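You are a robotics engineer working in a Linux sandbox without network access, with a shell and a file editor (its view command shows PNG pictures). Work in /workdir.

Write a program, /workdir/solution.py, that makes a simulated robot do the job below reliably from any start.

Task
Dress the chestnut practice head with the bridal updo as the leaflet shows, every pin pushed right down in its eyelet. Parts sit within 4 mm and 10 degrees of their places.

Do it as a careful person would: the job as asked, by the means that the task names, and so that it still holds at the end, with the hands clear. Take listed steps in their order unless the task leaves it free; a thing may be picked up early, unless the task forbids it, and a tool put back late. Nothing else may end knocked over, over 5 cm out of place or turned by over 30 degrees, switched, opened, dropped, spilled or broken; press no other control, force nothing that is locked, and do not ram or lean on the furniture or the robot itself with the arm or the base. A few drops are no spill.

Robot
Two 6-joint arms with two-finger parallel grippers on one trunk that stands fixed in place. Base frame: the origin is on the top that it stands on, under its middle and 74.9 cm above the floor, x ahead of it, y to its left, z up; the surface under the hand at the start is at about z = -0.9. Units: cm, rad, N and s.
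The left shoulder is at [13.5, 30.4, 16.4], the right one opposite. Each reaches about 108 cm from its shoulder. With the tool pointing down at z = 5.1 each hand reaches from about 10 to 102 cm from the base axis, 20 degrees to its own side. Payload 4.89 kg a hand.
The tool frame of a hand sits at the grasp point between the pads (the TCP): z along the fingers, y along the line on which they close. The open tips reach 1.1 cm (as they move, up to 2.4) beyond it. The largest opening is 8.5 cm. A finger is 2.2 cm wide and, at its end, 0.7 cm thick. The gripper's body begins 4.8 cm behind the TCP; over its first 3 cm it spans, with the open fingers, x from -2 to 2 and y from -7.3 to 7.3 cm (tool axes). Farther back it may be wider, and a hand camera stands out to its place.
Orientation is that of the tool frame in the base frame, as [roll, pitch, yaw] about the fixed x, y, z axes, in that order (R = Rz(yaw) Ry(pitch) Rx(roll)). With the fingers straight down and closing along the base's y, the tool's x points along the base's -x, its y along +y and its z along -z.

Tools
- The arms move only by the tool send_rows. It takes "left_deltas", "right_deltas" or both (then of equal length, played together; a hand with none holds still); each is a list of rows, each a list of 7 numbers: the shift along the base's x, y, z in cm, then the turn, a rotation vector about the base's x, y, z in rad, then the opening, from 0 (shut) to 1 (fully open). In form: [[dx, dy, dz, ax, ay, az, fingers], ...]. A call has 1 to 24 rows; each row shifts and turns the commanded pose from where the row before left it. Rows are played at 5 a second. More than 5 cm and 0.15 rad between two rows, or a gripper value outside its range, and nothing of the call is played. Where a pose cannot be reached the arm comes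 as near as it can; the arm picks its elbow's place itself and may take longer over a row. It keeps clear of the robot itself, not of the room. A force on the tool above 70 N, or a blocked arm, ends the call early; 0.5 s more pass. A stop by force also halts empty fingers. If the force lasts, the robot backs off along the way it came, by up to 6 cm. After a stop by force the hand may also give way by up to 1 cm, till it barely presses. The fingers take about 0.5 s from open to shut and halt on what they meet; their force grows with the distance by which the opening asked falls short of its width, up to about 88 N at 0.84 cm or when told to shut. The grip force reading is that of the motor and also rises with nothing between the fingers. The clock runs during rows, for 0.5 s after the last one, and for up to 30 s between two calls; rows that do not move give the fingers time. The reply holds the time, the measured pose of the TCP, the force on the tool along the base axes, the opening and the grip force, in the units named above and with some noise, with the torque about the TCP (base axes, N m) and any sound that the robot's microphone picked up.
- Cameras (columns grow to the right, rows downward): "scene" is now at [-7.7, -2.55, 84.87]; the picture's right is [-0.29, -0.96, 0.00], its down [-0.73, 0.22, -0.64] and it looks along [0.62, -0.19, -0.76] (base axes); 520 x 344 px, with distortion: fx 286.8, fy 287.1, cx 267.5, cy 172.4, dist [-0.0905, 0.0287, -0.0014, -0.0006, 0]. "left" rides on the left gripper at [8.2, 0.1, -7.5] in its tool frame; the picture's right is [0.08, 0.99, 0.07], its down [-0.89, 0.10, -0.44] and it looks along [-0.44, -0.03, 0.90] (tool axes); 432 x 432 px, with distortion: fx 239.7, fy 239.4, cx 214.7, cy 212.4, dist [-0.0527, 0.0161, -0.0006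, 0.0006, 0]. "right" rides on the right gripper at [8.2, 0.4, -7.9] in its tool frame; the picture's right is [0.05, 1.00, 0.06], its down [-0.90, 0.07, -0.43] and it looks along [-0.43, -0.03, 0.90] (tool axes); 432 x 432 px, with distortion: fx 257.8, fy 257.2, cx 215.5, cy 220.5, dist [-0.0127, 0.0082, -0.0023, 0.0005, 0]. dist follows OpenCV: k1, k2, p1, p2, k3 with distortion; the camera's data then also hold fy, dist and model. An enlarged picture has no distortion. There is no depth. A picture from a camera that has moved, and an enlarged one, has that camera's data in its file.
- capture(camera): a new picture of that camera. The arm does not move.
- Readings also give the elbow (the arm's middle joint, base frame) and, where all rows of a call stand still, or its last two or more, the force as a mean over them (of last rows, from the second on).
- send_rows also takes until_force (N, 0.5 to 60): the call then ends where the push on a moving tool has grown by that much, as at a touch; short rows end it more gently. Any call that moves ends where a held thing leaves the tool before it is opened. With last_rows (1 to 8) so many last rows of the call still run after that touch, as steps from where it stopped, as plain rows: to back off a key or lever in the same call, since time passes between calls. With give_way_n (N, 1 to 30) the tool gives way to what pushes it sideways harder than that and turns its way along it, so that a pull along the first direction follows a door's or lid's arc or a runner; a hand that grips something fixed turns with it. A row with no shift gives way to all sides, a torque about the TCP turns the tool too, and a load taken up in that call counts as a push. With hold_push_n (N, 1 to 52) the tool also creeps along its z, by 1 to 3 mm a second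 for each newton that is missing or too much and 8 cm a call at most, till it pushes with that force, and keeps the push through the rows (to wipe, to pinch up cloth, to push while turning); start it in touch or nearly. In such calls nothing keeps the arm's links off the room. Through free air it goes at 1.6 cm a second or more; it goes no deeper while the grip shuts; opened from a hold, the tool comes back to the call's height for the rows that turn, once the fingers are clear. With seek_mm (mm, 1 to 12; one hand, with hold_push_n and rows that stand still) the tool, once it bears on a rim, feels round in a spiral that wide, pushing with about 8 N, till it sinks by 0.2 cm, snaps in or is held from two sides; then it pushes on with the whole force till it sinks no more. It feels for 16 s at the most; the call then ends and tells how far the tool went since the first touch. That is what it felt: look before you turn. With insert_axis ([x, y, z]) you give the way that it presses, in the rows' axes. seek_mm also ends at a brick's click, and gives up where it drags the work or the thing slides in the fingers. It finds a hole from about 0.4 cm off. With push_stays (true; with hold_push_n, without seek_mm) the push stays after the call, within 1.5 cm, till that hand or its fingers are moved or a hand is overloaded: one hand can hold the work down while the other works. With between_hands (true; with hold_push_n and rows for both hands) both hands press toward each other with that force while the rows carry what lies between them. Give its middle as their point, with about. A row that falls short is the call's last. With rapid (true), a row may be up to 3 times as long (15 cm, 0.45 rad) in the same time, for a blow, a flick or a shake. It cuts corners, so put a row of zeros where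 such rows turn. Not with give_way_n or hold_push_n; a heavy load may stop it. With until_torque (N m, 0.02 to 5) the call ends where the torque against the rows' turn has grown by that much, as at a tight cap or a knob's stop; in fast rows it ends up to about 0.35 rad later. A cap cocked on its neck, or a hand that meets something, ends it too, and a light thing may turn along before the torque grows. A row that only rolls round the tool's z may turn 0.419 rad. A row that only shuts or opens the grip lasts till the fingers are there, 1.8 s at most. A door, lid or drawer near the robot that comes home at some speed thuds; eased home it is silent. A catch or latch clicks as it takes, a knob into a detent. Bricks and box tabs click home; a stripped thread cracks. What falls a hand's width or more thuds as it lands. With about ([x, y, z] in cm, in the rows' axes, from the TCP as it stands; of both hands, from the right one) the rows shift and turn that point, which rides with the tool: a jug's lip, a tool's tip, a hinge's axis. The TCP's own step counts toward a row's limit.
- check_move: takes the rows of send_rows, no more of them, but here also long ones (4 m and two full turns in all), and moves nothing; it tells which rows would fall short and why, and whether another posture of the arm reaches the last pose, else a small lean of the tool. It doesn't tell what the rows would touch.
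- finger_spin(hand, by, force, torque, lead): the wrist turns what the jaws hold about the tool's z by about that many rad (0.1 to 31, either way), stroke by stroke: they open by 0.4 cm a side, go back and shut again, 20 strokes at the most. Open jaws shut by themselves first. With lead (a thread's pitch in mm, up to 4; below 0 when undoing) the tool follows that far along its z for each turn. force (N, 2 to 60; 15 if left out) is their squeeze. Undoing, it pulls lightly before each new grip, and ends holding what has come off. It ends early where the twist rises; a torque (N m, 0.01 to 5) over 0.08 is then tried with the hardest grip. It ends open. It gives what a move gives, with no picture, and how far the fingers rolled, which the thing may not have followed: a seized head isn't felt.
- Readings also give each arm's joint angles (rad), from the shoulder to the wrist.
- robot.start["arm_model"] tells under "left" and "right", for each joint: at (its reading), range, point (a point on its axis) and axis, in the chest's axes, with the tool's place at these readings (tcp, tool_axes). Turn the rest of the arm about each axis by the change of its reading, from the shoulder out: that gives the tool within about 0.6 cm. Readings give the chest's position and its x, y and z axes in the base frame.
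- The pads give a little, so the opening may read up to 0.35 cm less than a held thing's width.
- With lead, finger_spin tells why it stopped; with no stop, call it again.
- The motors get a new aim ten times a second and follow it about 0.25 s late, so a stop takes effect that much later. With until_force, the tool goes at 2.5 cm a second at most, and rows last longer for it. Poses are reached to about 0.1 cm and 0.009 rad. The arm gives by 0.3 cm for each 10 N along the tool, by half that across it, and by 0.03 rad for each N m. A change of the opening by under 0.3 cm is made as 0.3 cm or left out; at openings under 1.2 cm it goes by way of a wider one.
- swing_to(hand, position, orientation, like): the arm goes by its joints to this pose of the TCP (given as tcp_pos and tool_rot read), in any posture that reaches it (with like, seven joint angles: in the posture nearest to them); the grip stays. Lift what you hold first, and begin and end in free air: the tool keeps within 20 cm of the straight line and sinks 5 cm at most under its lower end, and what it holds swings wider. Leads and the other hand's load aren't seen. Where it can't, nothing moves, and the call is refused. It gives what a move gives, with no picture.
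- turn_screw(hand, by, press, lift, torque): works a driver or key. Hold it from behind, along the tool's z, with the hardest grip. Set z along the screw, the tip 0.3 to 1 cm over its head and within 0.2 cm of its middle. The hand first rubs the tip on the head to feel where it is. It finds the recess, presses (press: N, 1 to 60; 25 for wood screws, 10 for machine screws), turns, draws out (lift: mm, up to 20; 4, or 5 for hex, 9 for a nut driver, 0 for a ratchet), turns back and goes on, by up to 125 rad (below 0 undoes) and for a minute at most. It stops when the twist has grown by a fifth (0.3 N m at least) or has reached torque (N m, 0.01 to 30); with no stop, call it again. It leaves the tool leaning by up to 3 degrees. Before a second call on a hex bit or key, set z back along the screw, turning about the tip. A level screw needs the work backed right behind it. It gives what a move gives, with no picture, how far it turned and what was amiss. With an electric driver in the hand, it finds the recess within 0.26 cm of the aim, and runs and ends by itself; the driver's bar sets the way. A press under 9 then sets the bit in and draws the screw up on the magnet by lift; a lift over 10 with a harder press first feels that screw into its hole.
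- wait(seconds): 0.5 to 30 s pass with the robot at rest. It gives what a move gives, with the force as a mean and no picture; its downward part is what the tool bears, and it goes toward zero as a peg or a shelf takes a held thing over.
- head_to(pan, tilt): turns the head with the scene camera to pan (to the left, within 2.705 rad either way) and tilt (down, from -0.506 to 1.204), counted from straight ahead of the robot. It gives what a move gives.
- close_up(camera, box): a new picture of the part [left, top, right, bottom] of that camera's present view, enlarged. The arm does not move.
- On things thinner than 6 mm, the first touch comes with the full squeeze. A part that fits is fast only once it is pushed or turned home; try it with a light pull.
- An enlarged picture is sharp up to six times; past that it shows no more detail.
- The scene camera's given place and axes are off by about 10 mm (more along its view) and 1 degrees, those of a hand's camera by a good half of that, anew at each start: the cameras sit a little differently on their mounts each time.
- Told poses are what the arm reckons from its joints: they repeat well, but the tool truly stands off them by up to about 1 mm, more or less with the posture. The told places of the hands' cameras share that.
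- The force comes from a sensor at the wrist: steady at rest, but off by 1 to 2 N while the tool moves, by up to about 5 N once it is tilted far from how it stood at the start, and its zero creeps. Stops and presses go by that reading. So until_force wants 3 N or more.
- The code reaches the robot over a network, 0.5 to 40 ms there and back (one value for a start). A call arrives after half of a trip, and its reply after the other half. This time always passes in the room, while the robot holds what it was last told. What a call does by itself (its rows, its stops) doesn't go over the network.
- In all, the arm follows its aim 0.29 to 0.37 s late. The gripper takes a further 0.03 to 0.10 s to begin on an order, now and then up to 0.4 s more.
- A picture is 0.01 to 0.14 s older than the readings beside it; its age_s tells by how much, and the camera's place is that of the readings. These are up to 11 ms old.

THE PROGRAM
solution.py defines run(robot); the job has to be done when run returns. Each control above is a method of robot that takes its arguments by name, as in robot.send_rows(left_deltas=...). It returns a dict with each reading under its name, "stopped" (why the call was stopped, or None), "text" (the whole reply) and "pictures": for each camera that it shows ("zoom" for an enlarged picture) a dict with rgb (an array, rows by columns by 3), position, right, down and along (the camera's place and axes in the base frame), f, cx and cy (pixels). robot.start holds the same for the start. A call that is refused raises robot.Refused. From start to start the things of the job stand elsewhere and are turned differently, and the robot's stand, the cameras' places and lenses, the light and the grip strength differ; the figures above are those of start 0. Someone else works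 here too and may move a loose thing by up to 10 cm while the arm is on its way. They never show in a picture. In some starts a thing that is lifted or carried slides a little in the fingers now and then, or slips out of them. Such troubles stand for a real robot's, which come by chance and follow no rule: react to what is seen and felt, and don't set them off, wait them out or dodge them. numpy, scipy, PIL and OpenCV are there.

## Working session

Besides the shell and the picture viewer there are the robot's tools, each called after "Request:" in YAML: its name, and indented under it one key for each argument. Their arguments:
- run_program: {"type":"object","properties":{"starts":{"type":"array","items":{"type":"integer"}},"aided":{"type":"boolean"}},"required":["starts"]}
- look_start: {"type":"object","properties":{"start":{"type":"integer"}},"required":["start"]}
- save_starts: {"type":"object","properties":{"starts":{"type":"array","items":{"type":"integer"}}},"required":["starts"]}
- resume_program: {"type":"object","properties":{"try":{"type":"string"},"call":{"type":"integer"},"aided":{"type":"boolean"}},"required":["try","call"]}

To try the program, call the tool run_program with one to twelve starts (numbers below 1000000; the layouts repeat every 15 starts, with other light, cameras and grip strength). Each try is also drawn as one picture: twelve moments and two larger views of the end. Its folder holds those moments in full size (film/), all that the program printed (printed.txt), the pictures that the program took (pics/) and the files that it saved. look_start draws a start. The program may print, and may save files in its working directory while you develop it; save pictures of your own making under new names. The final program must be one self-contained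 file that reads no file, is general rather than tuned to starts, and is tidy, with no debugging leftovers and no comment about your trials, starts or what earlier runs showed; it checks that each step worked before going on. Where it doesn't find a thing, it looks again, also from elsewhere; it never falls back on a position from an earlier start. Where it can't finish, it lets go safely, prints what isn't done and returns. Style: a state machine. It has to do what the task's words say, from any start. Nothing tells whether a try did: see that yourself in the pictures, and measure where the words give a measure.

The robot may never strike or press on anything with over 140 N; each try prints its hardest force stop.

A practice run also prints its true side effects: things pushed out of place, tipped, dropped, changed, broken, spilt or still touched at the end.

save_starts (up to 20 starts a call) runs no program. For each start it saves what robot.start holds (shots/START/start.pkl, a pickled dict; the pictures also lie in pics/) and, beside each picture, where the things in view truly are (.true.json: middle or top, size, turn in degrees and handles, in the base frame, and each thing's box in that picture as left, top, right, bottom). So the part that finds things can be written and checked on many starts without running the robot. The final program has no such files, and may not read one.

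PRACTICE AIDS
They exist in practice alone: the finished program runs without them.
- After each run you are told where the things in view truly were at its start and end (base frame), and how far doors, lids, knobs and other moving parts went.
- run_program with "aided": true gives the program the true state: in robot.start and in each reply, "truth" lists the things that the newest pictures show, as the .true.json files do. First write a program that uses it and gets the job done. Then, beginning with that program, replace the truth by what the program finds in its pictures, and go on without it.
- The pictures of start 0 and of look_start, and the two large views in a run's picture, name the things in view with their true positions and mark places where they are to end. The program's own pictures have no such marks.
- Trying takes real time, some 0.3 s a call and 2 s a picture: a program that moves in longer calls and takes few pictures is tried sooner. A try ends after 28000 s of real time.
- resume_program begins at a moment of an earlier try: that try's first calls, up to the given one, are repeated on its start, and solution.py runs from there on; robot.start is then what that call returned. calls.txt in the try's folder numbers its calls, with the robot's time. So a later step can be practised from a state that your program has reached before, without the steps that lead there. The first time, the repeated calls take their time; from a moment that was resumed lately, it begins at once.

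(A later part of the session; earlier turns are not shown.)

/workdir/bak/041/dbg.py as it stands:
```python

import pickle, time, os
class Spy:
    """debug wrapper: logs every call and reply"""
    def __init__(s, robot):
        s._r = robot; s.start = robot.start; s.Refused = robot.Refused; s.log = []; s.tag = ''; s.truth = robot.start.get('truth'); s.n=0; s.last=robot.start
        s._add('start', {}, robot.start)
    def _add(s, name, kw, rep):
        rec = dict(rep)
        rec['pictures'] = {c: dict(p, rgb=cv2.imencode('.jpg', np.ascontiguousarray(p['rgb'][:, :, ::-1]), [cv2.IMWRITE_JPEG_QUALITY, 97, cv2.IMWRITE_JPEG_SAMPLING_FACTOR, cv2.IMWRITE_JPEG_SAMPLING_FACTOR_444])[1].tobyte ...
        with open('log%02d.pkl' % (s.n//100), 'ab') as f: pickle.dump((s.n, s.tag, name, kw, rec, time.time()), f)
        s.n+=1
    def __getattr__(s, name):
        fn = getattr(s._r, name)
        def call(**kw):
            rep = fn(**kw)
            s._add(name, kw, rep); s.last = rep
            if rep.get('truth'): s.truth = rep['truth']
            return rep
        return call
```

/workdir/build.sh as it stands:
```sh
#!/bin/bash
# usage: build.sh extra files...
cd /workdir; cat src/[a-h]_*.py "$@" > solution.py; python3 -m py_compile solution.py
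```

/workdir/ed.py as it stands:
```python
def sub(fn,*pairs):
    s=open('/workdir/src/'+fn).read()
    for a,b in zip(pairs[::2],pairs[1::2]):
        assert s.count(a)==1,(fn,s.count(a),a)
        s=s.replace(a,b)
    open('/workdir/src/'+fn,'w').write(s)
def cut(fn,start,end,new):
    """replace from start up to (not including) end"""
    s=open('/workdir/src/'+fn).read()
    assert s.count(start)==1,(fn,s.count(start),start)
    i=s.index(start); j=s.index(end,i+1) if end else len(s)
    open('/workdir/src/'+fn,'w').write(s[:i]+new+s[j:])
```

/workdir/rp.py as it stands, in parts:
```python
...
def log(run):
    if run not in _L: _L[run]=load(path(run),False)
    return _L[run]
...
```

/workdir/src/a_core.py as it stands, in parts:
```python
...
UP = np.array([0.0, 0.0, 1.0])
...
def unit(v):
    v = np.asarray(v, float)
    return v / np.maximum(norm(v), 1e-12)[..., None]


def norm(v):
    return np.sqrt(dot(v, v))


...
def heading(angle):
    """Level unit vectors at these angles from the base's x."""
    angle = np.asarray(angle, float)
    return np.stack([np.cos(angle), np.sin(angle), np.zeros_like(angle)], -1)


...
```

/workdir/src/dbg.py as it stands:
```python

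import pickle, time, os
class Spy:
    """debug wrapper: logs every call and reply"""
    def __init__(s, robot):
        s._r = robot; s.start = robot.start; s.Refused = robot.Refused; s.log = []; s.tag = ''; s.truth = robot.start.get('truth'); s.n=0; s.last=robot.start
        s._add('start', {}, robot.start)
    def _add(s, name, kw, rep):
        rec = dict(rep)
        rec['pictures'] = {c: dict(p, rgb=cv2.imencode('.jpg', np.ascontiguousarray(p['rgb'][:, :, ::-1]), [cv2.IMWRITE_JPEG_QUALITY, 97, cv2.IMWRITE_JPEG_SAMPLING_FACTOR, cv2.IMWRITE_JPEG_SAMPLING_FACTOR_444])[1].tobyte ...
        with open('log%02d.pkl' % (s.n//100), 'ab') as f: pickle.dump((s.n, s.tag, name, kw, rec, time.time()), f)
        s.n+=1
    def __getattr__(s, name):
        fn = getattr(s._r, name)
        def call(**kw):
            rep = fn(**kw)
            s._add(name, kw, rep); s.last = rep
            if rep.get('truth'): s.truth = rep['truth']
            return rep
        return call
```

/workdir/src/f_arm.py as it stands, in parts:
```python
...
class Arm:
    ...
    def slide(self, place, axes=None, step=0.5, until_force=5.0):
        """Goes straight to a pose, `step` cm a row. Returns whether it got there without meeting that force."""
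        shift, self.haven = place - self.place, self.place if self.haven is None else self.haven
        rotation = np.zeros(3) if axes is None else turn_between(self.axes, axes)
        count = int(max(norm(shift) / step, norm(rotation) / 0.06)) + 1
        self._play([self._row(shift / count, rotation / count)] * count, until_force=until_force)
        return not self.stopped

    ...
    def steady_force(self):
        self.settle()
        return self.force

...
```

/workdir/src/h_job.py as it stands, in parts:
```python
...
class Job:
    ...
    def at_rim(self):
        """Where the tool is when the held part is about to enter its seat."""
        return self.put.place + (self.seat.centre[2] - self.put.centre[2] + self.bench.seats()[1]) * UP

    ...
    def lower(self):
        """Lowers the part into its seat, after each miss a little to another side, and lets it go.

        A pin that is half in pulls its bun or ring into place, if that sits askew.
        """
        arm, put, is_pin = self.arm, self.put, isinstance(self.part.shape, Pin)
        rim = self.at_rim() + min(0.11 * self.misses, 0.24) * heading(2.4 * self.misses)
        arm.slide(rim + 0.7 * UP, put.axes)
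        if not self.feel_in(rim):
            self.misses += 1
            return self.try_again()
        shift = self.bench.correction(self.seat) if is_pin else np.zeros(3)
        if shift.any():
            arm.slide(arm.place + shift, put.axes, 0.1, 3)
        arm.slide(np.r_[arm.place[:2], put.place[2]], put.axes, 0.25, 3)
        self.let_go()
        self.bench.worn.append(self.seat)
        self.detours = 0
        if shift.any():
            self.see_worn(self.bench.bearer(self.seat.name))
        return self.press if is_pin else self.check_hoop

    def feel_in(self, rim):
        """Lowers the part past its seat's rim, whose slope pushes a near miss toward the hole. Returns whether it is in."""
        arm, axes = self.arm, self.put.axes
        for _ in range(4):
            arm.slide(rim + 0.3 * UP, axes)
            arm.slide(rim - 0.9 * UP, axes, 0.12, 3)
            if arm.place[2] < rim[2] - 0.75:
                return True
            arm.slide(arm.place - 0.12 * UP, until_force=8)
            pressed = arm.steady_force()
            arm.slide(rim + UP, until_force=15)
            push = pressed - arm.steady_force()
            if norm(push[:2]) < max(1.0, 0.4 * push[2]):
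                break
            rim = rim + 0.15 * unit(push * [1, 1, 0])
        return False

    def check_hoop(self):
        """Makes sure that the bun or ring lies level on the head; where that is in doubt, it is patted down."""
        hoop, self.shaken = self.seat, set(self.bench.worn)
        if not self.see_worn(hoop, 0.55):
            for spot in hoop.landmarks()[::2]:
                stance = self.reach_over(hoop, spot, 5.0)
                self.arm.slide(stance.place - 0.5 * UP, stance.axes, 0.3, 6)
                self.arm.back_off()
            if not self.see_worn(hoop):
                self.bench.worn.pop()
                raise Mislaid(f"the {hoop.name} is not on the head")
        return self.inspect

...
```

```bash
cd /workdir && cat src/f_arm.py
```

```text
# ---------------------------------------------------------------- one arm

def sights_round(elevations, count):
    """Lines of sight from all round, looking down by the given angles."""
    bearings, elevations = grid(np.arange(count) * 2 * np.pi / count, elevations)
    return heading(bearings) * np.cos(elevations)[:, None] - UP * np.sin(elevations)[:, None]


class Arm:
    """Moves one arm round the obstacles and works its gripper and camera."""
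    MARGIN, TIGHT_MARGIN = 1.5, 0.5
    # Swung farther out, the right arm's shoulder could reach the leaflet.
    PARKED = {"left": (0.9, -0.1, 1.45, 1.35, 0, 0), "right": (-0.5, -0.25, 1.5, 1.25, 0, 0)}

    def __init__(self, robot, hand, surroundings):
        self.robot, self.hand, self.surroundings = robot, hand, surroundings
        self.linkage = Linkage(robot.start["arm_model"][hand], np.array(robot.start["chest position"]))
        self.parked = np.array(self.PARKED[hand])
        self.partner = self.haven = None
        self.load = np.zeros((0, 4))
        self.fix, self.palette = np.zeros(6), Palette()
        self.random = np.random.default_rng(0)
        self._read(robot.start)
        self.grip = min(self.opening, MAX_OPENING)
        self.lens = {k: v for k, v in robot.start["pictures"][hand].items() if k != "rgb"}
        first = Picture(robot.start["pictures"][hand], self.fix)
        self.picture_size = first.size
        self.mount_place = (first.place - self.place) @ self.axes
        self.mount_axes = self.axes.T @ first.axes

    def _read(self, reply):
        self.place = np.array(reply[self.hand + "_tcp_pos"], float)
        self.axes = Rotation.from_euler("xyz", reply[self.hand + "_tool_rot"]).as_matrix()
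        self.force = np.array(reply[self.hand + "_wrist_force"], float)
        self.opening = float(reply[self.hand + "_gripper_width"])
        self.squeeze = float(reply[self.hand + "_grip_force"])
        self.posture = self.linkage.solve(self.place, self.axes)[0]
        self.stopped = reply["stopped"]
        self.settled = False

    # -- what is in the way

    def body(self, spare=1.8):
        """This arm as obstacles; with nothing to spare, the fingers are left out."""
        centres, radii = hand_balls(self.opening, False)
        kept = centres[:, 2] < (np.inf if spare else -1.5)
        links, link_radii = self.linkage.balls(self.posture)
        return [Balls(self.place + centres[kept] @ self.axes.T, radii[kept] + spare),
                *map(Balls, np.array_split(links, 2), np.array_split(link_radii + spare, 2))]

    def fingers(self):
        """The fingers as obstacles to a view."""
        middles = [(0, side * (self.opening / 2 + 0.6), tip_reach(self.opening) - 3) for side in (-1, 1)]
        return [Box(self.place + self.axes @ middle, self.axes, (2 * FINGER_HALF_WIDTH, 1.2, 6)) for middle in middles]

    def gaps(self, postures, obstacles, opening=None):
        """The arm's clearance in each posture: roughly with its load, or to the fingertips at a given opening."""
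        if opening is None:
            centres, radii = hand_balls(self.opening, False)
            centres, radii, enough = np.vstack([centres, self.load[:, :3]]), np.r_[radii, self.load[:, 3]], 4.0
        else:
            centres, radii = hand_balls(opening, True)
            radii, enough = radii + 0.3 * (radii > 0), 1.2
        links, link_radii = self.linkage.balls(postures)
        gaps = clearance(links, link_radii, obstacles) / (1 if opening is None else 4)
        gaps[self.linkage.folded(postures)] = -9.0
        free = np.flatnonzero(gaps > (-3 if opening is None else -0.8))
        places, axes = self.linkage.pose(postures[free])
        hand = places[:, None] + centres @ axes.transpose(0, 2, 1)
        gaps[free] = np.minimum(gaps[free], clearance(hand, radii, obstacles, enough))
        return gaps

    def rate(self, places, axes, obstacles, opening=None):
        """Postures and clearances for tool poses; a pose out of reach has a clearance of minus infinity."""
        postures, reached = self.linkage.solve(places, axes)
        gaps = np.full(len(postures), -np.inf)
        gaps[reached] = self.gaps(postures[reached], obstacles, opening)
        return postures, gaps

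    def effort(self, postures):
        return norm((postures - self.posture) * Linkage.WEIGHT)

    # -- planning

    def _route(self, goal, margin):
        """Postures that lead from here to the goal, clear of everything by the margin but near the ends, or None."""
        partner = self.partner.body(margin + 0.3)
        if self.gaps(goal[None], partner)[0] < margin - 0.1:
            return None
        obstacles, ends = self.surroundings() + partner, np.stack([self.posture, goal])
        end_gaps = self.gaps(ends, obstacles) - 0.15

        def free(a, b):
            steps = np.linspace(a, b, int(norm((b - a) * Linkage.WEIGHT) / 0.05) + 2)
            leeway = (end_gaps + 2.5 * norm((steps[:, None] - ends) * Linkage.WEIGHT)).min(1)
            return bool(np.all(self.gaps(steps, obstacles) >= np.minimum(margin, leeway)))

        if free(*ends):
            return list(ends)
        route = self._grow_trees(ends, free)
        if route is None:
            return None
        route = [q for a, b in zip(route, route[1:]) for q in (a, (a + b) / 2)] + [goal]
        short, at = [route[0]], 0
        while at < len(route) - 1:
            at = next(k for k in range(len(route) - 1, at, -1) if k == at + 1 or free(route[at], route[k]))
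            short.append(route[at])
        return short

    def _grow_trees(self, ends, free):
        """Grows a random tree of free postures from each end until the two join."""
        trees = [[[ends[0]]], [[ends[1]]]]
        spread = np.array([0.25, 0.3, 0.4, 0.5, 0.4, 0.4])
        for step in range(1200):
            near, far = trees[step % 2], trees[1 - step % 2]
            aim = ends[0] + (ends[1] - ends[0]) * self.random.uniform(-0.1, 1.1) + self.random.normal(size=6) * spread
            aim = np.clip(aim - [0, 0.25, 0, 0, 0, 0], Linkage.LOW, Linkage.HIGH)
            branch = min(near, key=lambda b: norm((b[-1] - aim) * Linkage.WEIGHT))
            stride = self.random.uniform(0.15, 1.0) / norm((aim - branch[-1]) * Linkage.WEIGHT)
            new = branch[-1] + (aim - branch[-1]) * min(1.0, stride)
            if not free(branch[-1], new):
                continue
            near.append(branch + [new])
            facing = min(far, key=lambda b: norm((b[-1] - new) * Linkage.WEIGHT))
            if free(new, facing[-1]):
                route = near[-1] + facing[::-1]
                return route if step % 2 == 0 else route[::-1]
        return None

    # -- moving

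    def _play(self, rows, **options):
        for first in range(0, len(rows), 24):
            batch = [[float(v) for v in row] for row in rows[first:first + 24]]
            reply = self.robot.send_rows(**{self.hand + "_deltas": batch}, **options)
            self._read(reply)
            if self.stopped:
                break
        return reply

    def _row(self, shift=(0, 0, 0), rotation=(0, 0, 0)):
        return [*shift, *rotation, np.clip(self.grip / MAX_OPENING, 0, 1)]

    def _follow(self, route):
        """Moves along a route of postures, easing in and out."""
        pace, self.haven = 0.65 if len(self.load) else 0.9, None
        dense = np.vstack([np.linspace(a, b, 200) for a, b in zip(route, route[1:])])
        places, axes = self.linkage.pose(dense)
        turns = Rotation.from_matrix(axes[1:] @ axes[:-1].transpose(0, 2, 1)).magnitude()
        spent = np.r_[0, np.cumsum(np.maximum(norm(np.diff(places, axis=0)) / 5, turns / 0.15))] / pace
        speeds = np.r_[0.4, np.ones(int(spent[-1]) + 1), 0.4]
        marks = np.r_[0, np.cumsum(speeds)] * spent[-1] / speeds.sum()
        places, axes = self.linkage.pose(np.stack([np.interp(marks, spent, q) for q in dense.T], 1))
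        turns = Rotation.from_matrix(axes[1:] @ axes[:-1].transpose(0, 2, 1)).as_rotvec()
        self._play([self._row(s, t) for s, t in zip(np.diff(places, axis=0), turns)])
        if self.stopped:
            raise Mislaid(f"the {self.hand} arm was stopped: {self.stopped}")

    def _step_aside(self):
        """Parks if there is a way. Returns whether there was."""
        route = self._route(self.parked, self.MARGIN) or self._route(self.parked, self.TIGHT_MARGIN)
        if route:
            self._follow(route)
        return bool(route)

    def travel(self, goal):
        """Goes to a posture through free air. The other arm, if it holds nothing, makes room where it has to."""
        for _ in range(3):
            route = self._route(goal, self.MARGIN)
            if not route and not len(self.partner.load):
                if not self.partner._step_aside() and self._step_aside():
                    self.partner._step_aside()
                route = self._route(goal, self.MARGIN)
            route = route or self._route(goal, self.TIGHT_MARGIN)
            if not route:
                raise Setback(f"the {self.hand} arm finds no free way")
            self._follow(route)
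            if norm(self.place - self.linkage.pose(goal)[0]) < 1.0:
                return
        raise Setback(f"the {self.hand} arm fell short")

    def go_to(self, place, axes):
        self.travel(self.linkage.solve(place, axes)[0])

    def park(self):
        self.travel(self.parked)

    def slide(self, place, axes=None, step=0.5, until_force=5.0):
        """Goes straight to a pose, `step` cm a row. Returns whether it got there without meeting that force."""
        shift, self.haven = place - self.place, self.place if self.haven is None else self.haven
        rotation = np.zeros(3) if axes is None else turn_between(self.axes, axes)
        count = int(max(norm(shift) / step, norm(rotation) / 0.06)) + 1
        self._play([self._row(shift / count, rotation / count)] * count, until_force=until_force)
        return not self.stopped

    def back_off(self):
        """Returns to where the last way through free air ended."""
        if self.haven is not None:
            self.slide(self.haven, until_force=15)

        self.grip = float(np.clip(opening, 0, MAX_OPENING))
        self._play([self._row()])

    def grips(self):
        """Whether something keeps the fingers apart."""
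        return self.squeeze > 2.5 and self.opening > 0.07

    # -- looking

    def camera_pose(self, place, axes):
        """Where the camera truly is when the tool is at this pose."""
        return (place + axes @ (self.mount_place + self.mount_axes @ self.fix[:3]),
                axes @ self.mount_axes @ Rotation.from_rotvec(self.fix[3:]).as_matrix())

    def viewpoints(self, target, sights, distances, aim=(0.0, -0.2)):
        """Free postures that see the target along the given lines of sight, at `aim` (tangents) in the picture.

        Returns the postures and, for each, the index of its line of sight.
        """
        index, rolls = grid(np.arange(len(sights)), np.arange(0, 2 * np.pi, np.pi / 9))
        eye, eye_axes = self.camera_pose(np.zeros(3), np.eye(3))
        line = eye_axes @ unit([*aim, 1.0])
        frames = np.array([np.stack([*across(s), s], 1) for s in sights])
        axes = frames[index] @ turn(UP, rolls) @ np.stack([*across(line), line])
        places = target - (sights * np.reshape(distances, (-1, 1)))[index] - axes @ eye
        postures, gaps = self.rate(places, axes, self.surroundings() + self.partner.body())
        good = (gaps > 1.5) & (postures[:, 2] > 0.35)
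        return postures[good], index[good]

    def look_from(self, eye, target):
        """Brings the camera as near as it can to this view."""
        sights = np.vstack([unit(target - eye), sights_round((0.85, 1.05, 1.25, 1.45), 16)])
        postures, index = self.viewpoints(target, sights, norm(target - eye), (0, -0.3))
        if not len(postures):
            raise Setback(f"the {self.hand} camera gets no view of the table")
        self.travel(postures[np.argmin(self.effort(postures) + 10 * angle_between(sights[index], sights[0]))])

    def best_view(self, points, blockers, elevations, distances, earlier=(), spoilt=()):
        """The posture that best shows the points, and its flaw.

        It looks from another side than the earlier pictures, and against another background than the spoilt ones.
        """
        target = points.mean(0)
        sights = np.tile(sights_round(elevations, 16), (len(distances), 1))
        distances = np.repeat(distances, len(sights) // len(distances))
        eyes = target - sights * distances[:, None]
        flaws = np.mean([ramp(in_sight(eyes, point, blockers), 0.45, -0.1) for point in points], 0)
        for picture in earlier:
            apart = norm(np.cross(sights, unit(target - picture.place)))
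            flaws = flaws + 0.8 * ramp(apart, 0.75, 0.2) ** 2
        for picture in spoilt:
            flaws = flaws + 0.8 * ramp(np.abs(wrap(bearing(sights) - bearing(target - picture.place))), 0.35, 0.2)
        postures, index = self.viewpoints(target, sights, distances)
        if not len(postures):
            return None, np.inf
        best = np.argmin(self.effort(postures) + (20 * flaws + 0.1 * distances)[index])
        return postures[best], flaws[index[best]]

    def settle(self):
        """Lets the arm come fully to rest."""
        if not self.settled:
            self._play([self._row()] * 2)
            self.settled = True

    def steady_force(self):
        self.settle()
        return self.force

    def mask_fingers(self, picture):
        for side in (-1, 1):
            picture.mask(self.place + finger_corners(self.opening, side, 0.1) @ self.axes.T)

    def enlarge(self, box):
        self.settle()
        reply = self.robot.close_up(camera=self.hand, box=[int(round(v)) for v in box])
        picture = Picture(reply["pictures"]["zoom"], self.fix, self.palette)
        self.mask_fingers(picture)
        self.partner.mask_fingers(picture)
        return picture

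    def close_up(self, target, width):
        """An enlarged picture, about `width` cm wide at the target."""
        eye, eye_axes = self.camera_pose(self.place, self.axes)
        local = (target - eye) @ eye_axes
        depth, lens, size = max(local[2], 1.0), self.lens, self.picture_size
        flat = local[:2] / depth
        k1, k2 = lens["dist"][:2] if lens.get("dist") is not None else (0, 0)
        pixel = lens["f"] * flat * (1 + k1 * (flat @ flat) + k2 * (flat @ flat) ** 2) + [lens["cx"], lens["cy"]]
        half = np.clip(width / 2 * lens["f"] / depth, size.min() / 12, size.min() / 2 - 1)
        pixel = np.clip(pixel, half, size - half)
        return self.enlarge([*(pixel - half), *(pixel + half)])

    def overview(self):
        """Two pictures that cover the part of the view that is free of the fingers."""
        width, side = self.picture_size[0], 0.6 * self.picture_size[1]
        return [self.enlarge([left, 0, left + side, side]) for left in (0, width - side)]
```

```bash
cd /workdir && cat t32.py; ls runs | tail -12; python ts.py 045 44 2>/dev/null | tail -30; cat src/dbg2.py
```

```text
from rp import *
run,h=sys.argv[1],sys.argv[2]; L=log(run)
for r in sys.argv[3:]:
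    a,b=map(int,r.split('-'))
    for n in range(a,b+1):
        l=L[n]; k=l['kw'].get(h+'_deltas'); p=l['rep']
        if k: print(n,len(k),np.sum(k,0)[:3],l['kw'].get('until_force'),'->',p[h+'_tcp_pos'],p[h+'_wrist_force'],p[h+'_torque'],p[h+'_gripper_width'],(p['stopped'] or '')[:18])
    print()
040_start39
040_start40
040_start41
040_start42
041_start43
041_start44
041_start47
041_start48
041_start49
041_start51
044_start44
045_start44

import sys, types, io, copyreg, traceback
cv2.setNumThreads(1)
_m = types.ModuleType('sol'); _m.__dict__.update(globals()); sys.modules['sol'] = _m
for _c in list(globals().values()):
    if isinstance(_c, type) and _c.__module__ == Job.__module__ and _c.__name__ in _m.__dict__ and _c.__module__ != 'x':
        try: _c.__module__ = 'sol' if _c is not Job else _c.__module__
        except TypeError: pass
Job.__module__ = 'sol'
_si = Section.__init__
def _sinit(s, c): s._c = c; _si(s, c)
Section.__init__ = _sinit; Section.__getstate__ = lambda s: {'c': s._c}; Section.__setstate__ = lambda s, d: _sinit(s, d['c'])
def _pget(s):
    d = dict(s.__dict__, maps={}); d['rgb'] = cv2.imencode('.jpg', s.rgb, [cv2.IMWRITE_JPEG_QUALITY, 97, cv2.IMWRITE_JPEG_SAMPLING_FACTOR, cv2.IMWRITE_JPEG_SAMPLING_FACTOR_444])[1]; d['masked'] = cv2.imencode('.png', s.masked)[1]; return d
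def _pset(s, d): s.__dict__.update(d, rgb=cv2.imdecode(d['rgb'], 1), masked=cv2.imdecode(d['masked'], 0))
Picture.__getstate__ = _pget; Picture.__setstate__ = _pset
class _P(pickle.Pickler):
    def persistent_id(s, o): return 'robot' if isinstance(o, Spy) else None
def load_state(fn, robot):
    u = pickle.Unpickler(open(fn, 'rb')); u.persistent_load = lambda k: robot; return u.load()
Job.MOST_SETBACKS = 14
RESUME = None; STOP_AT = None
def hook(job, name): pass
LAST = {}
def _wrap(owner, name, after):
    f = getattr(owner, name) if owner else globals()[name]
    def g(*a, **k): r = f(*a, **k); after(r, *a); return r
    g.__name__ = name
    setattr(owner, name, g) if owner else globals().__setitem__(name, g)
def _hoop(r, job, h, *_):
    q = job.bench.hoop_seat(h.name); v = job.bench.vacant(h.landmarks())
    print(f'HOOP {h.name} {r} off {(h.centre-q.centre)[:2]} turn {np.degrees(turn_between(q.axes,h.axes))[2]:.1f} worst {norm(h.landmarks()-q.landmarks()).max():.2f} vacant {v.sum()} share {h.share(LAST["views"], list(itertools.compress(h.shape.pieces[1:], v))):.2f}')
if hasattr(Job, 'reach_over'):
    _wrap(Job, 'see_worn', _hoop)
    _wrap(Job, 'look_at', lambda r, *a: LAST.update(views=r))
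    _wrap(None, 'refit', lambda r, *a: LAST.update(views=a[2]))
    _wrap(None, 'fit_held_pin', lambda r, *a: LAST.update(views=a[1]))
    _wrap(Job, 'reach_over', lambda r, *a: LAST.update(stance=r, lows=[]))
    _wrap(Arm, 'steady_force', lambda r, arm: print('FORCE', r, arm.place))
    _bo = Arm.back_off
    def _back_off(arm):
        if 'stance' in LAST: LAST['lows'].append(arm.place[2] - LAST['stance'].place[2])
        _bo(arm)
    Arm.back_off = _back_off
def run(robot):
    np.set_printoptions(precision=2, suppress=True, linewidth=200)
    spy = Spy(robot); k = 0; sys.stdout = open('trace.txt', 'a')
    if RESUME: job, name, _ = load_state(RESUME, spy); state = getattr(job, name)
    else: job = Job(spy); state = job.find_head
    while state:
        name = state.__name__; spy.tag = '%d %s' % (k, name)
        job.hair = {a: h[::max(1, len(h) // 800)] for a, h in job.hair.items()}
        with open('states%02d.pkl' % (k // 40), 'ab') as f:
            b = io.BytesIO(); _P(b).dump((job, name, spy.n)); pickle.dump((k, name, spy.n, b.getvalue()), f)
        t0 = time.process_time(); n0 = spy.n
        state = hook(job, name) or job.step(state)
        p = job.part; s = ''; job.views = LAST.get('views', [])
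        if name == 'survey': s = f'scale {job.bench.scale:.3f} top {job.bench.top} dir {np.degrees(job.bench.direction):.1f} fittings {len(job.bench.fittings)}'
        if name in ('inspect', 'lay_down') and p: s = f'{p.name} {p.centre} {p.axis}'
        if name == 'plan' and job.move: s = f'{job.arm.hand} direct={job.direct} cost {job.move.cost:.1f} slant {np.degrees(angle_between(job.move.take.hold.axes[:,2],-UP)):.0f}'
        if name == 'pick': s = f'w {job.arm.opening} of {job.move.take.hold.width:.2f} gf {job.arm.squeeze}'
        if name == 'align' and job.hold and job.put and state == job.lower:
            h = job.hold.carried(p.shape, job.arm); s = f'off {h.centre-job.seat.centre} axis {h.axis} short {(job.put.centre-job.seat.centre)[2]:.2f} shares {np.array([h.share([v], h.shape.pieces[:1] if isinstance(h.shape,Pin) else h.shape.pieces[1:]) for v in job.views])}'
        if name == 'press' and LAST.get('lows'): s = f'proud {LAST["lows"][-1]:.2f} {np.array(LAST["lows"])}'
        print(f'[{k}] {name} n={n0} t={spy.last.get("time_s")} cpu={time.process_time()-t0:.1f} {s}', flush=True); k += 1
        if STOP_AT and len(job.bench.worn) >= STOP_AT and name != 'finish': state = job.finish
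def states(run):
    out = {}
    import glob
    for fn in sorted(glob.glob(run + '/states*.pkl')):
        with open(fn, 'rb') as f:
            while True:
                try: k, name, n, b = pickle.load(f)
                except EOFError: break
                out[k] = (name, n, b)
    return out
def load_state(spec, robot):
    u = pickle.Unpickler(io.BytesIO(spec if isinstance(spec, bytes) else states(spec[0])[spec[1]][2])); u.persistent_load = lambda k: robot; return u.load()
def resume(run, k, robot):
    np.set_printoptions(precision=2, suppress=True, linewidth=200)
    job, name, _ = load_state(('/workdir/runs/' + run.replace('_', '_start'), k), Spy(robot))
    if 'left_tcp_pos' in robot.start:
        for a in job.arms: a._read(robot.start)
    return job
def true_thing(job, name):
    t = [t for t in job.robot.truth or [] if name in t['name']]
    return [(np.round(x['middle'], 2), x.get('turn_deg', x.get('turn'))) for x in t]
Arm.__getattr__ = lambda s, k: np.array(Arm.PARKED[s.hand]) if k == 'parked' else object.__getattribute__(s, k)
Job.room_made = False
```

```bash
cd /workdir && ls runs/045_start44 | head; tail -32 runs/045_start44/trace.txt 2>/dev/null || tail -32 runs/045_start44/printed.txt
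```

```text
calls.txt
film
film.png
log00.pkl
log01.pkl
pics
printed.txt
solution.py
inspect 44 (array([ 60.44, -38.15,   1.33]), array([-0.49, -0.87,  0.03]))
plan 44 
pick 53 (1.79, 18.4, np.float64(2.6646954605964313))
carry 55 
align 64 
lower 70 
press 74 
inspect 80 (array([ 71.75, -18.19,   1.62]), array([0.32, 0.9 , 0.3 ]))
plan 80 
pick 89 (3.04, 40.9, np.float64(3.0571699858005568))
carry 90 
align 99 
FORCE [ 0.7  0.4 -2.3] [71.02 -7.41 29.57]
FORCE [ 1.   1.  -2.9] [71.01 -7.43 31.19]
lower 106 
align 119 
FORCE [ 0.8  0.6 -3.1] [70.94 -7.33 29.65]
FORCE [ 1.2  0.8 -3.3] [70.95 -7.35 31.2 ]
lower 126 
align 138 
FORCE [ 1.5  2.  -0.2] [70.99 -7.6  29.76]
FORCE [ 0.7  0.9 -3.3] [71.02 -7.66 31.13]
FORCE [-0.1  0.4 -1.1] [71.16 -7.52 29.94]
FORCE [ 0.7  0.8 -3.5] [71.17 -7.53 31.16]
lower 151 
align 163 
FORCE [-1.7 -1.4  0.4] [71.12 -7.16 30.11]
FORCE [ 0.4  1.  -3. ] [71.16 -7.12 31.13]
lower 175 
press 180 
inspect 180 (array([ 71.75, -18.19,   1.62]), array([0.32, 0.9 , 0.3 ]))
finish 183 
```

```bash
cd /workdir && cat > t33.py <<'E'
from rp import *
import glob
np.set_printoptions(precision=2,suppress=True,linewidth=200)
for d in sorted(glob.glob('runs/04[15]_start*')):
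    run=d[5:].replace('_start','_')
    try: L=log(run)
    except Exception as e: print(run,e); continue
    items=L.items() if isinstance(L,dict) else enumerate(L)
    L=dict(items)
    for n,l in L.items():
        if l['kw'].get('until_force')==8:
            h='left' if 'left_deltas' in l['kw'] else 'right'
            g=lambda m,k: np.array(L[m]['rep'][h+'_'+k])
            if n+3 not in L: continue
            rim=g(n-2,'tcp_pos')[2]-0.3
            print(run,n,'stop at %.2f'%(g(n-1,'tcp_pos')[2]-rim),'F',g(n-1,'wrist_force')-g(n+3,'wrist_force'),'then %.2f'%(g(n+1,'tcp_pos')[2]-rim),'push',g(n+1,'wrist_force')-g(n+3,'wrist_force'),'before',g(n-2,'wrist_force')-g(n+3,'wrist_force'))
E
python t33.py
```

```text
041_48 201 stop at -0.25 F [0.3 0.2 1.8] then -0.29 push [-0.5  0.7  3. ] before [-0.1  0.1  1.6]
041_48 220 stop at -0.21 F [-0.4  0.6  1. ] then -0.25 push [-0.9  1.   2.9] before [-0.3 -0.2  0.3]
041_48 226 stop at -0.41 F [-1.6  0.4  1.8] then -0.45 push [-1.9  0.7  3.6] before [-0.6  0.4  0.4]
041_51 439 stop at -0.30 F [-0.9 -0.2  0.6] then -0.35 push [-1.9 -0.4  2.4] before [0.2 0.  0.1]
045_44 102 stop at -0.50 F [-0.3 -0.3  0.2] then -0.60 push [-0.3 -0.6  0.6] before [ 0.1 -0.3  0.3]
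045_44 122 stop at -0.45 F [-0.4 -0.3  0.2] then -0.57 push [-0.4 -0.2  0.2] before [-0.3 -0.2  0.5]
045_44 141 stop at -0.44 F [-0.3 -0.1  0.3] then -0.44 push [0.8 1.1 3.1] before [ 0.  -0.1  0.5]
045_44 147 stop at -0.23 F [ 0.1 -0.3  2. ] then -0.29 push [-0.8 -0.4  2.4] before [-0.3 -0.8  0.8]
045_44 166 stop at -0.17 F [ 0.3 -0.5  1. ] then -0.17 push [-2.1 -2.4  3.4] before [ 0.2 -0.6  0.1]
```

```bash
cd /workdir && python - <<'E'
from ed import *
cut('src/h_job.py','    def feel_in(self, rim):','    def check_hoop(self):','''    def feel_in(self, rim):
        """Lowers the part past its seat's rim, whose slope pushes a near miss toward the hole. Returns whether it is in."""
        arm, axes = self.arm, self.put.axes
        arm.slide(rim + 0.7 * UP, axes)
        untouched = arm.steady_force()
        arm.slide(rim + 0.3 * UP, axes)
        for _ in range(6):
            arm.slide(rim - 0.9 * UP, axes, 0.12, 3)
            if arm.place[2] < rim[2] - 0.75:
                return True
            arm.slide(arm.place - 0.12 * UP, until_force=8)
            push = arm.steady_force() - untouched
            if norm(push[:2]) > max(1.0, 0.4 * push[2]):
                arm.slide(rim + 0.7 * UP, until_force=15)
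                rim = rim + 0.15 * unit(push * [1, 1, 0])
                arm.slide(rim + 0.3 * UP, axes)
            elif push[2] > 1.5:
                break
        arm.slide(rim + UP, until_force=15)
        return False

''')
sub('src/h_job.py','''        rim = self.at_rim() + min(0.11 * self.misses, 0.24) * heading(2.4 * self.misses)
        arm.slide(rim + 0.7 * UP, put.axes)
        if not self.feel_in(rim):
''','''        if not self.feel_in(self.at_rim() + min(0.11 * self.misses, 0.24) * heading(2.4 * self.misses)):
''')
E
grep -n "def check_hoop" -B3 -A2 src/h_job.py; ./build.sh src/dbg.py src/dbg2.py && python -c "import solution" && mkdir -p bak/046 && cp src/*.py bak/046/; df -h /workdir | tail -1
```

```text
388-            rim = rim + 0.15 * unit(push * [1, 1, 0])
389-        return False
390-
391:    def check_hoop(self):
392-        """Makes sure that the bun or ring lies level on the head; where that is in doubt, it is patted down."""
393-        hoop, self.shaken = self.seat, set(self.bench.worn)
/dev/vda        252G  8.3G   73G  11% /Traceback (most recent call last):
  File "<stdin>", line 2, in <module>
  File "/workdir/ed.py", line 9, in cut
    s=open('/workdir/src/'+fn).read()
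      ~~~~^^^^^^^^^^^^^^^^^^^^
FileNotFoundError: [Errno 2] No such file or directory: '/workdir/src/src/h_job.py'
```

```bash
cd /workdir && cat ed.py && python - <<'E'
from ed import *
cut('h_job.py','    def feel_in(self, rim):','    def check_hoop(self):','''    def feel_in(self, rim):
        """Lowers the part past its seat's rim, whose slope pushes a near miss toward the hole. Returns whether it is in."""
        arm, axes = self.arm, self.put.axes
        arm.slide(rim + 0.7 * UP, axes)
        untouched = arm.steady_force()
        arm.slide(rim + 0.3 * UP, axes)
        for _ in range(6):
            arm.slide(rim - 0.9 * UP, axes, 0.12, 3)
            if arm.place[2] < rim[2] - 0.75:
                return True
            arm.slide(arm.place - 0.12 * UP, until_force=8)
            push = arm.steady_force() - untouched
            if norm(push[:2]) > max(1.0, 0.4 * push[2]):
                arm.slide(rim + 0.7 * UP, until_force=15)
                rim = rim + 0.15 * unit(push * [1, 1, 0])
                arm.slide(rim + 0.3 * UP, axes)
            elif push[2] > 1.5:
                break
        arm.slide(rim + UP, until_force=15)
        return False

''')
sub('h_job.py','''        rim = self.at_rim() + min(0.11 * self.misses, 0.24) * heading(2.4 * self.misses)
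        arm.slide(rim + 0.7 * UP, put.axes)
        if not self.feel_in(rim):
''','''        if not self.feel_in(self.at_rim() + min(0.11 * self.misses, 0.24) * heading(2.4 * self.misses)):
''')
E
grep -n "def check_hoop" -B5 -A2 src/h_job.py; ./build.sh src/dbg.py src/dbg2.py && python -c "import solution" && mkdir -p bak/046 && cp src/*.py bak/046/
```

```text
def sub(fn,*pairs):
    s=open('/workdir/src/'+fn).read()
    for a,b in zip(pairs[::2],pairs[1::2]):
        assert s.count(a)==1,(fn,s.count(a),a)
        s=s.replace(a,b)
    open('/workdir/src/'+fn,'w').write(s)
def cut(fn,start,end,new):
    """replace from start up to (not including) end"""
    s=open('/workdir/src/'+fn).read()
    assert s.count(start)==1,(fn,s.count(start),start)
    i=s.index(start); j=s.index(end,i+1) if end else len(s)
    open('/workdir/src/'+fn,'w').write(s[:i]+new+s[j:])
388-            elif push[2] > 1.5:
389-                break
390-        arm.slide(rim + UP, until_force=15)
391-        return False
392-
393:    def check_hoop(self):
394-        """Makes sure that the bun or ring lies level on the head; where that is in doubt, it is patted down."""
395-        hoop, self.shaken = self.seat, set(self.bench.worn)
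```

```bash
cd /workdir && cat src/a_core.py src/b_cam.py
```

```text
"""Dresses the practice head with the bridal updo.

Units are cm, rad and N; all places are in the robot's base frame unless a name says otherwise.
"""
import itertools

import cv2
import numpy as np
from scipy import ndimage, optimize
from scipy.spatial.transform import Rotation

HANDS = ("left", "right")
UP = np.array([0.0, 0.0, 1.0])
TOOL_DOWN = np.diag([-1.0, 1.0, -1.0])
MAX_OPENING = 8.5
FINGER_HALF_WIDTH = 1.1
FINGER_PROFILE = ((0, 0.7), (0.6, 1.1), (1.1, 1.35), (1.8, 1.35), (2.6, 1.35), (3.4, 1.35))
EYELET_RADIUS = 0.47


class Setback(Exception):
    """A step did not work out; the state machine decides how to go on."""


class Mislaid(Setback):
    """A thing is not where it was thought to be."""


# ---------------------------------------------------------------- small geometry

def unit(v):
    v = np.asarray(v, float)
    return v / np.maximum(norm(v), 1e-12)[..., None]


def norm(v):
    return np.sqrt(dot(v, v))


def dot(a, b):
    return np.einsum("...i,...i->...", a, b)


def turn(axis, angle):
    """Rotation matrices about an axis, one for each angle."""
    return Rotation.from_rotvec(unit(axis) * np.asarray(angle, float)[..., None]).as_matrix()


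def heading(angle):
    """Level unit vectors at these angles from the base's x."""
    angle = np.asarray(angle, float)
    return np.stack([np.cos(angle), np.sin(angle), np.zeros_like(angle)], -1)


def bearing(v):
    return np.arctan2(v[..., 1], v[..., 0])


def wrap(angle, period=2 * np.pi):
    return (angle + period / 2) % period - period / 2


def angle_between(a, b):
    return np.arccos(np.clip(dot(unit(a), unit(b)), -1, 1))


def across(axis):
    """Two unit vectors square to an axis and to each other; the first is level."""
    first = np.cross(UP, axis) if abs(axis[2]) < 0.999 else np.cross([0, 1.0, 0], axis)
    return unit(first), unit(np.cross(axis, first))


def frame_along(axis):
    """Axes whose z is the given one and whose y is level."""
    level, third = across(axis)
    return np.stack([-third, level, axis], 1)


def swung(axes, way):
    """The axes after the least turn that makes their z point this way."""
    return turn(np.cross(axes[:, 2], way), angle_between(axes[:, 2], way)) @ axes


def turn_between(first, second):
    return Rotation.from_matrix(second @ first.T).as_rotvec()


def grid(*ranges):
    """All combinations of the values, as one flat array for each range."""
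    return [g.ravel() for g in np.meshgrid(*ranges, indexing="ij")]


# ---------------------------------------------------------------- obstacles

class Box:
    def __init__(self, centre, axes, size):
        self.centre, self.axes = np.asarray(centre, float), np.asarray(axes, float)
        self.half = np.asarray(size, float) / 2
        self.reach = norm(self.half)

    def distance(self, points):
        out = np.abs((points - self.centre) @ self.axes) - self.half
        return norm(np.maximum(out, 0)) + np.minimum(out.max(-1), 0)

    def corners(self):
        return self.centre + (np.array(list(itertools.product((-1, 1), repeat=3))) * self.half) @ self.axes.T


class Cylinder:
    def __init__(self, start, end, radius, rounding=0.0):
        start, end = np.asarray(start, float), np.asarray(end, float)
        self.centre, self.axis, self.half = (start + end) / 2, unit(end - start), norm(end - start) / 2
        self.radius, self.rounding = radius, rounding
        self.reach = np.hypot(self.half, radius)

    def distance(self, points):
        offset = points - self.centre
        along = offset @ self.axis
        side = np.sqrt(np.maximum(dot(offset, offset) - along ** 2, 0)) - self.radius + self.rounding
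        end = np.abs(along) - self.half + self.rounding
        return (np.hypot(np.maximum(side, 0), np.maximum(end, 0))
                + np.minimum(np.maximum(side, end), 0) - self.rounding)


class Turned:
    """A solid of revolution; `section` tells the distance from it in a plane through its axis."""

    def __init__(self, section, centre, axis):
        self.section, self.centre, self.axis, self.reach = section, centre, axis, section.reach

    def distance(self, points):
        offset = points - self.centre
        along = offset @ self.axis
        return self.section.distance(np.sqrt(np.maximum(dot(offset, offset) - along ** 2, 0)), along)


class Section:
    """A table of distances from a polygon of (height, radius) corners."""
    STEP = 0.04

    def __init__(self, corners):
        self.reach = norm(corners).max()
        self.low = np.array([corners[:, 0].min() - 11, 0])
        size = ((corners.max(0) + 11 - self.low) / self.STEP).astype(int)
        inside = np.zeros(size[::-1], np.uint8)
        cv2.fillPoly(inside, [np.round((corners - self.low) / self.STEP).astype(np.int32)], 1)
        outer, inner = (cv2.distanceTransform(mask, cv2.DIST_L2, 0) for mask in (1 - inside, inside))
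        self.table = (outer - inner) * self.STEP

    def distance(self, radii, heights):
        return sample(self.table, (np.stack([heights, radii], -1) - self.low) / self.STEP)


class Balls:
    def __init__(self, centres, radii):
        self.centres, self.radii = centres, radii
        self.centre = centres.mean(0)
        self.reach = (norm(centres - self.centre) + radii).max()

    def distance(self, points):
        squares = dot(points, points)[:, None] - 2 * points @ self.centres.T + dot(self.centres, self.centres)
        return (np.sqrt(np.maximum(squares, 0)) - self.radii).min(1)


class Yielding:
    """An obstacle that may be brushed, and so counts as smaller by `give`."""

    def __init__(self, obstacle, give):
        self.obstacle, self.give, self.centre, self.reach = obstacle, give, obstacle.centre, obstacle.reach

    def distance(self, points):
        return self.obstacle.distance(points) + self.give


def clearance(centres, radii, obstacles, enough=4.0):
    """The least gap between each set of balls (sets by balls by 3) and the obstacles, up to `enough`."""
    flat = centres.reshape(-1, 3)
    flat_radii = np.tile(radii, len(centres))
    squares = dot(flat, flat)
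    gaps = np.full(len(flat), enough, float)
    low, high = (f(np.ascontiguousarray(flat.T), 1, initial=edge) for f, edge in ((np.min, 1e3), (np.max, -1e3)))
    for thing in obstacles:
        if norm(np.clip(thing.centre, low, high) - thing.centre) > thing.reach + enough + radii.max():
            continue
        near = np.flatnonzero(squares - 2 * flat @ thing.centre + thing.centre @ thing.centre
                              < (thing.reach + enough + flat_radii) ** 2)
        if len(near):
            gaps[near] = np.minimum(gaps[near], thing.distance(flat[near]) - flat_radii[near])
    return gaps.reshape(len(centres), len(radii)).min(1)


# ---------------------------------------------------------------- the arm's shape and joints

def tip_reach(opening):
    """How far the fingertips stand beyond the TCP; the fingers swing on a linkage."""
    return np.sqrt(5.7 ** 2 - (opening / 2 - 0.6) ** 2) - 3.28


def finger_corners(opening, side, spare):
    """Points (tool frame) that span one finger, with some to spare."""
    return np.array([(x, side * (opening / 2 + y), tip_reach(opening) + spare - z)
                     for z, thick in FINGER_PROFILE + ((6.0, 2.4),) for y in (-spare, thick + spare)
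                     for x in (-FINGER_HALF_WIDTH - spare, FINGER_HALF_WIDTH + spare)])


def hand_balls(opening, fine):
    """Balls (tool frame) that cover the gripper and its camera; `fine` traces the fingertips exactly."""
    half, tip = opening / 2, tip_reach(opening)
    balls = []
    for side in (-1, 1):
        if fine:
            balls += [(x, side * (half + y), tip - z, 0.0) for x in np.linspace(-1.1, 1.1, 5)
                      for z, thick in FINGER_PROFILE for y in (0, thick)]
        else:
            balls += [(0, side * (half + y), tip - z, r) for y, z, r in ((0.4, 0.6, 1.35), (0.7, 2.4, 1.5))]
        knuckle, elbow = np.array([half + 2.4, tip - 5.1]), np.array([5.4 + 0.2 * half, -7.0 - 0.3 * half])
        joints = [(half + 0.8, tip - 4.4), (half + 0.8, tip - 5.8), *np.linspace(knuckle, elbow, 4)]
        balls += [(x, side * y, z, 1.05) for x in (-0.9, 0.9) for y, z in joints]
        balls += [(0, side * 3.2, -7.8, 2.6)]
    balls += [(0, 0, -7.4, 2.8), (0, 0, -10.4, 4.3), (0, 0, -13.0, 4.4)]
    balls += [(5.5, 0, -10.4, 2.2), (8.4, 0, -9.4, 2.3), (-4.2, 0, -10.2, 2.7)]
    balls = np.array(balls)
    return balls[:, :3], balls[:, 3]


class Linkage:
    """Closed-form kinematics of one arm, elbow up.

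    A posture is (swing, shoulder, elbow, wrist pitch, wrist yaw, roll); all methods take many at once.
    """
    LOW = np.array([-1.7, -0.9, 0.2, -1.05, -1.25, -2.9])
    HIGH = np.array([1.7, 1.6, 2.62, 3.4, 1.25, 2.9])
    WEIGHT = np.array([3.0, 3.0, 1.5, 1.0, 1.0, 0.7])

    def __init__(self, model, chest):
        points, axes = np.array(model["point"]) + chest, unit(model["axis"])
        side, tool_z = axes[1], np.array(model["tool_axes"][2])
        self.base = points[0]
        self.upper_side, self.fore_side, self.wrist_side = (points[[1, 3, 5]] - self.base) @ side
        self.upper = norm(np.cross(points[3] - points[1], side))
        self.fore = norm(np.cross(points[4] - points[3], side))
        self.wrist = (points[6] - points[5]) @ unit(np.cross(tool_z, side))
        self.tool = (np.array(model["tcp"]) + chest - points[5]) @ tool_z

    def solve(self, places, axes):
        """Postures for tool poses, and which of them exist within the joints' ranges."""
        tool_z = axes[..., 2]
        wrist = places - self.tool * tool_z - self.base
        swing = bearing(wrist) - np.arcsin(np.clip(self.wrist_side / norm(wrist[..., :2]), -1, 1))
        out, side = heading(swing), heading(swing + np.pi / 2)
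        link = unit(np.cross(tool_z, side))
        end = wrist - self.wrist * link
        r, h = dot(end, out), end[..., 2]
        elbow = np.arccos(np.clip((r * r + h * h - self.upper ** 2 - self.fore ** 2)
                                  / (2 * self.upper * self.fore), -1, 1))
        shoulder = np.arctan2(r, h) - np.arctan2(self.fore * np.sin(elbow), self.upper + self.fore * np.cos(elbow))
        pitch = shoulder + elbow - np.arctan2(-link[..., 2], dot(link, out))
        postures = np.stack([swing, shoulder, elbow, pitch, np.arcsin(np.clip(dot(tool_z, side), -1, 1)),
                             np.arctan2(dot(axes[..., 1], link), -dot(axes[..., 0], link))], -1)
        off_axis = norm(wrist[..., :2]) > abs(self.wrist_side) + 4
        return postures, off_axis & np.all((postures > self.LOW) & (postures < self.HIGH), -1)

    def _chain(self, postures):
        swing, shoulder, elbow, pitch, yaw, roll = np.moveaxis(postures, -1, 0)[..., None]
        out, side = heading(swing[..., 0]), heading(swing[..., 0] + np.pi / 2)
        bend = shoulder + elbow
        middle = self.base + self.upper * (np.sin(shoulder) * out + np.cos(shoulder) * UP)
        end = middle + self.fore * (np.sin(bend) * out + np.cos(bend) * UP)
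        link = np.cos(bend - pitch) * out - np.sin(bend - pitch) * UP
        z = np.cos(yaw) * np.cross(side, link) + np.sin(yaw) * side
        x = -np.cos(roll) * link + np.sin(roll) * np.cross(link, z)
        wrist = end + self.wrist_side * side + self.wrist * link
        return side, middle, end, link, wrist, np.stack([x, np.cross(z, x), z], -1)

    def pose(self, postures):
        *_, wrist, axes = self._chain(postures)
        return wrist + self.tool * axes[..., 2], axes

    def balls(self, postures):
        """Balls that cover the links, with a little to spare."""
        side, middle, end, link, wrist, axes = self._chain(postures)
        inward = np.sign(self.wrist_side) * side
        upper, elbow = unit(middle - self.base), middle + self.upper_side * side
        balls = [(elbow - d * upper, 5.2) for d in np.linspace(6, 30, 10)] + [(elbow + d * upper, 8.3) for d in (-0.5, 2.5)]
        balls += [(elbow - 4 * upper + 5.9 * (np.cos(a) * np.cross(side, upper) + np.sin(a) * side), 3.0)
                  for a in np.linspace(-1, 1, 5)]
        balls += [(middle + d * inward, 6.5) for d in (0, 4)]
        balls += [(elbow - (self.upper - d) * upper, radius) for d, radius in ((0, 8.3), (6, 6.3), (9.5, 5.2))]
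        balls += [(middle + (end - middle) * t + self.fore_side * side, 4.1 if 0.2 < t < 0.8 else 5.9)
                  for t in np.linspace(0.1, 1.03, 14)]
        balls += [(end + d * inward, 5.0) for d in (-2.5, 5, 9)]
        balls += [(wrist - d * link, 5.0) for d in (4, 7, 10, 13)]
        balls += [(wrist + d * axes[..., 2], 5.0) for d in (-3, 0, 4, 8)]
        return np.stack([b[0] for b in balls], -2), np.array([b[1] for b in balls])

    def folded(self, postures):
        """Whether the hand comes too near its own forearm."""
        side, middle, end, _, wrist, axes = self._chain(postures)
        inward = np.sign(self.wrist_side) * side
        hand = np.array([(0, 0, -13, 4.4), (0, 5.1, -6.3, 2.3), (0, -5.1, -6.3, 2.3), (0, 4.6, -1, 1.3),
                         (0, -4.6, -1, 1.3), (8.7, 0, -8.6, 1.0)])
        points = wrist[:, None] + (hand[:, :3] + [0, 0, self.tool]) @ axes.transpose(0, 2, 1)
        near = np.zeros(len(postures), bool)
        for start, stop in ((middle, end), (end - 2.5 * inward, end + 9 * inward)):
            span, offset = (stop - start)[:, None], points - start[:, None]
            share = np.clip(dot(offset, span) / dot(span, span), 0, 1)
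            near |= np.any(norm(offset - share[..., None] * span) < hand[:, 3] + 7.6, 1)
        return near


# ---------------------------------------------------------------- pictures

class Picture:
    """One picture with its camera. `fix` is the mount's error: a shift and a turn in the camera's axes."""

    def __init__(self, data, fix, palette=None):
        self.palette, self.maps = palette, {}
        self.rgb = np.ascontiguousarray(data["rgb"], dtype=np.uint8)
        self.told_place = np.array(data["position"], float)
        told = np.stack([data["right"], data["down"], data["along"]], 1)
        self.told_axes = Rotation.from_matrix(told).as_matrix()
        self.focal = np.array([data["f"], data.get("fy", data["f"])], float)
        self.middle = np.array([data["cx"], data["cy"]], float)
        self.size = np.array(self.rgb.shape[1::-1])
        self.masked = np.pad(np.zeros(self.size[::-1] - 2, np.uint8), 1, constant_values=1)
        if data.get("dist") is not None:
            self.rgb = self._undistorted(np.array(data["dist"], float))
        self.correct(fix)

    def _undistorted(self, distortion):
        matrix = np.array([[self.focal[0], 0, self.middle[0]], [0, self.focal[1], self.middle[1]], [0, 0, 1]])
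        maps = cv2.initUndistortRectifyMap(matrix, distortion, None, matrix, tuple(self.size.tolist()), cv2.CV_32FC1)
        return cv2.remap(self.rgb, *maps, cv2.INTER_LINEAR, borderMode=cv2.BORDER_REPLICATE)

    def correct(self, fix):
        self.place = self.told_place + self.told_axes @ fix[:3]
        self.axes = self.told_axes @ Rotation.from_rotvec(fix[3:]).as_matrix()

    def material(self, name):
        """For each pixel, how likely it shows this material, followed by its three colour values; NaN if masked."""
        if name not in self.maps:
            self.maps = dict(list(self.maps.items())[-2:])
            self.maps[name] = self.palette.material(self.rgb, name)
            self.maps[name][self.masked > 0] = np.nan
        return self.maps[name]

    def mask(self, points):
        """Leaves out the part of the picture that the hull of these points covers."""
        points = points[self.depth(points) > 2]
        if len(points) > 2:
            cv2.fillConvexPoly(self.masked, cv2.convexHull(self.project(points).astype(np.int32)), 1)
            self.maps = {}

    def depth(self, points):
        return (points - self.place) @ self.axes[:, 2]

    def project(self, points):
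        local = (points - self.place) @ self.axes
        return self.middle + self.focal * local[..., :2] / np.maximum(local[..., 2:], 0.1)

    def pixels_per_cm(self, point):
        return self.focal[0] / self.depth(point)

    def ray(self, pixels):
        flat = (np.asarray(pixels, float) - self.middle) / self.focal
        return unit(np.concatenate([flat, np.ones_like(flat[..., :1])], -1) @ self.axes.T)

    def on_plane(self, pixels, point, normal=UP):
        rays = self.ray(pixels)
        return self.place + rays * (((point - self.place) @ normal) / (rays @ normal))[..., None]

    def shows(self, points, border=0):
        pixels = self.project(points)
        return np.all((pixels >= border) & (pixels <= self.size - 1 - border), -1) & (self.depth(points) > 1)


def sample(image, pixels):
    """Bilinear values of a float image at pixels (any shape by 2)."""
    flat = pixels.reshape(-1, 2).astype(np.float32)
    padded = np.concatenate([flat, np.zeros((-len(flat) % 256, 2), np.float32)]).reshape(-1, 256, 2)
    values = cv2.remap(image, padded, None, cv2.INTER_LINEAR, borderMode=cv2.BORDER_REPLICATE)
    return values.reshape((-1,) + image.shape[2:])[:len(flat)].reshape(pixels.shape[:-1] + image.shape[2:])
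```

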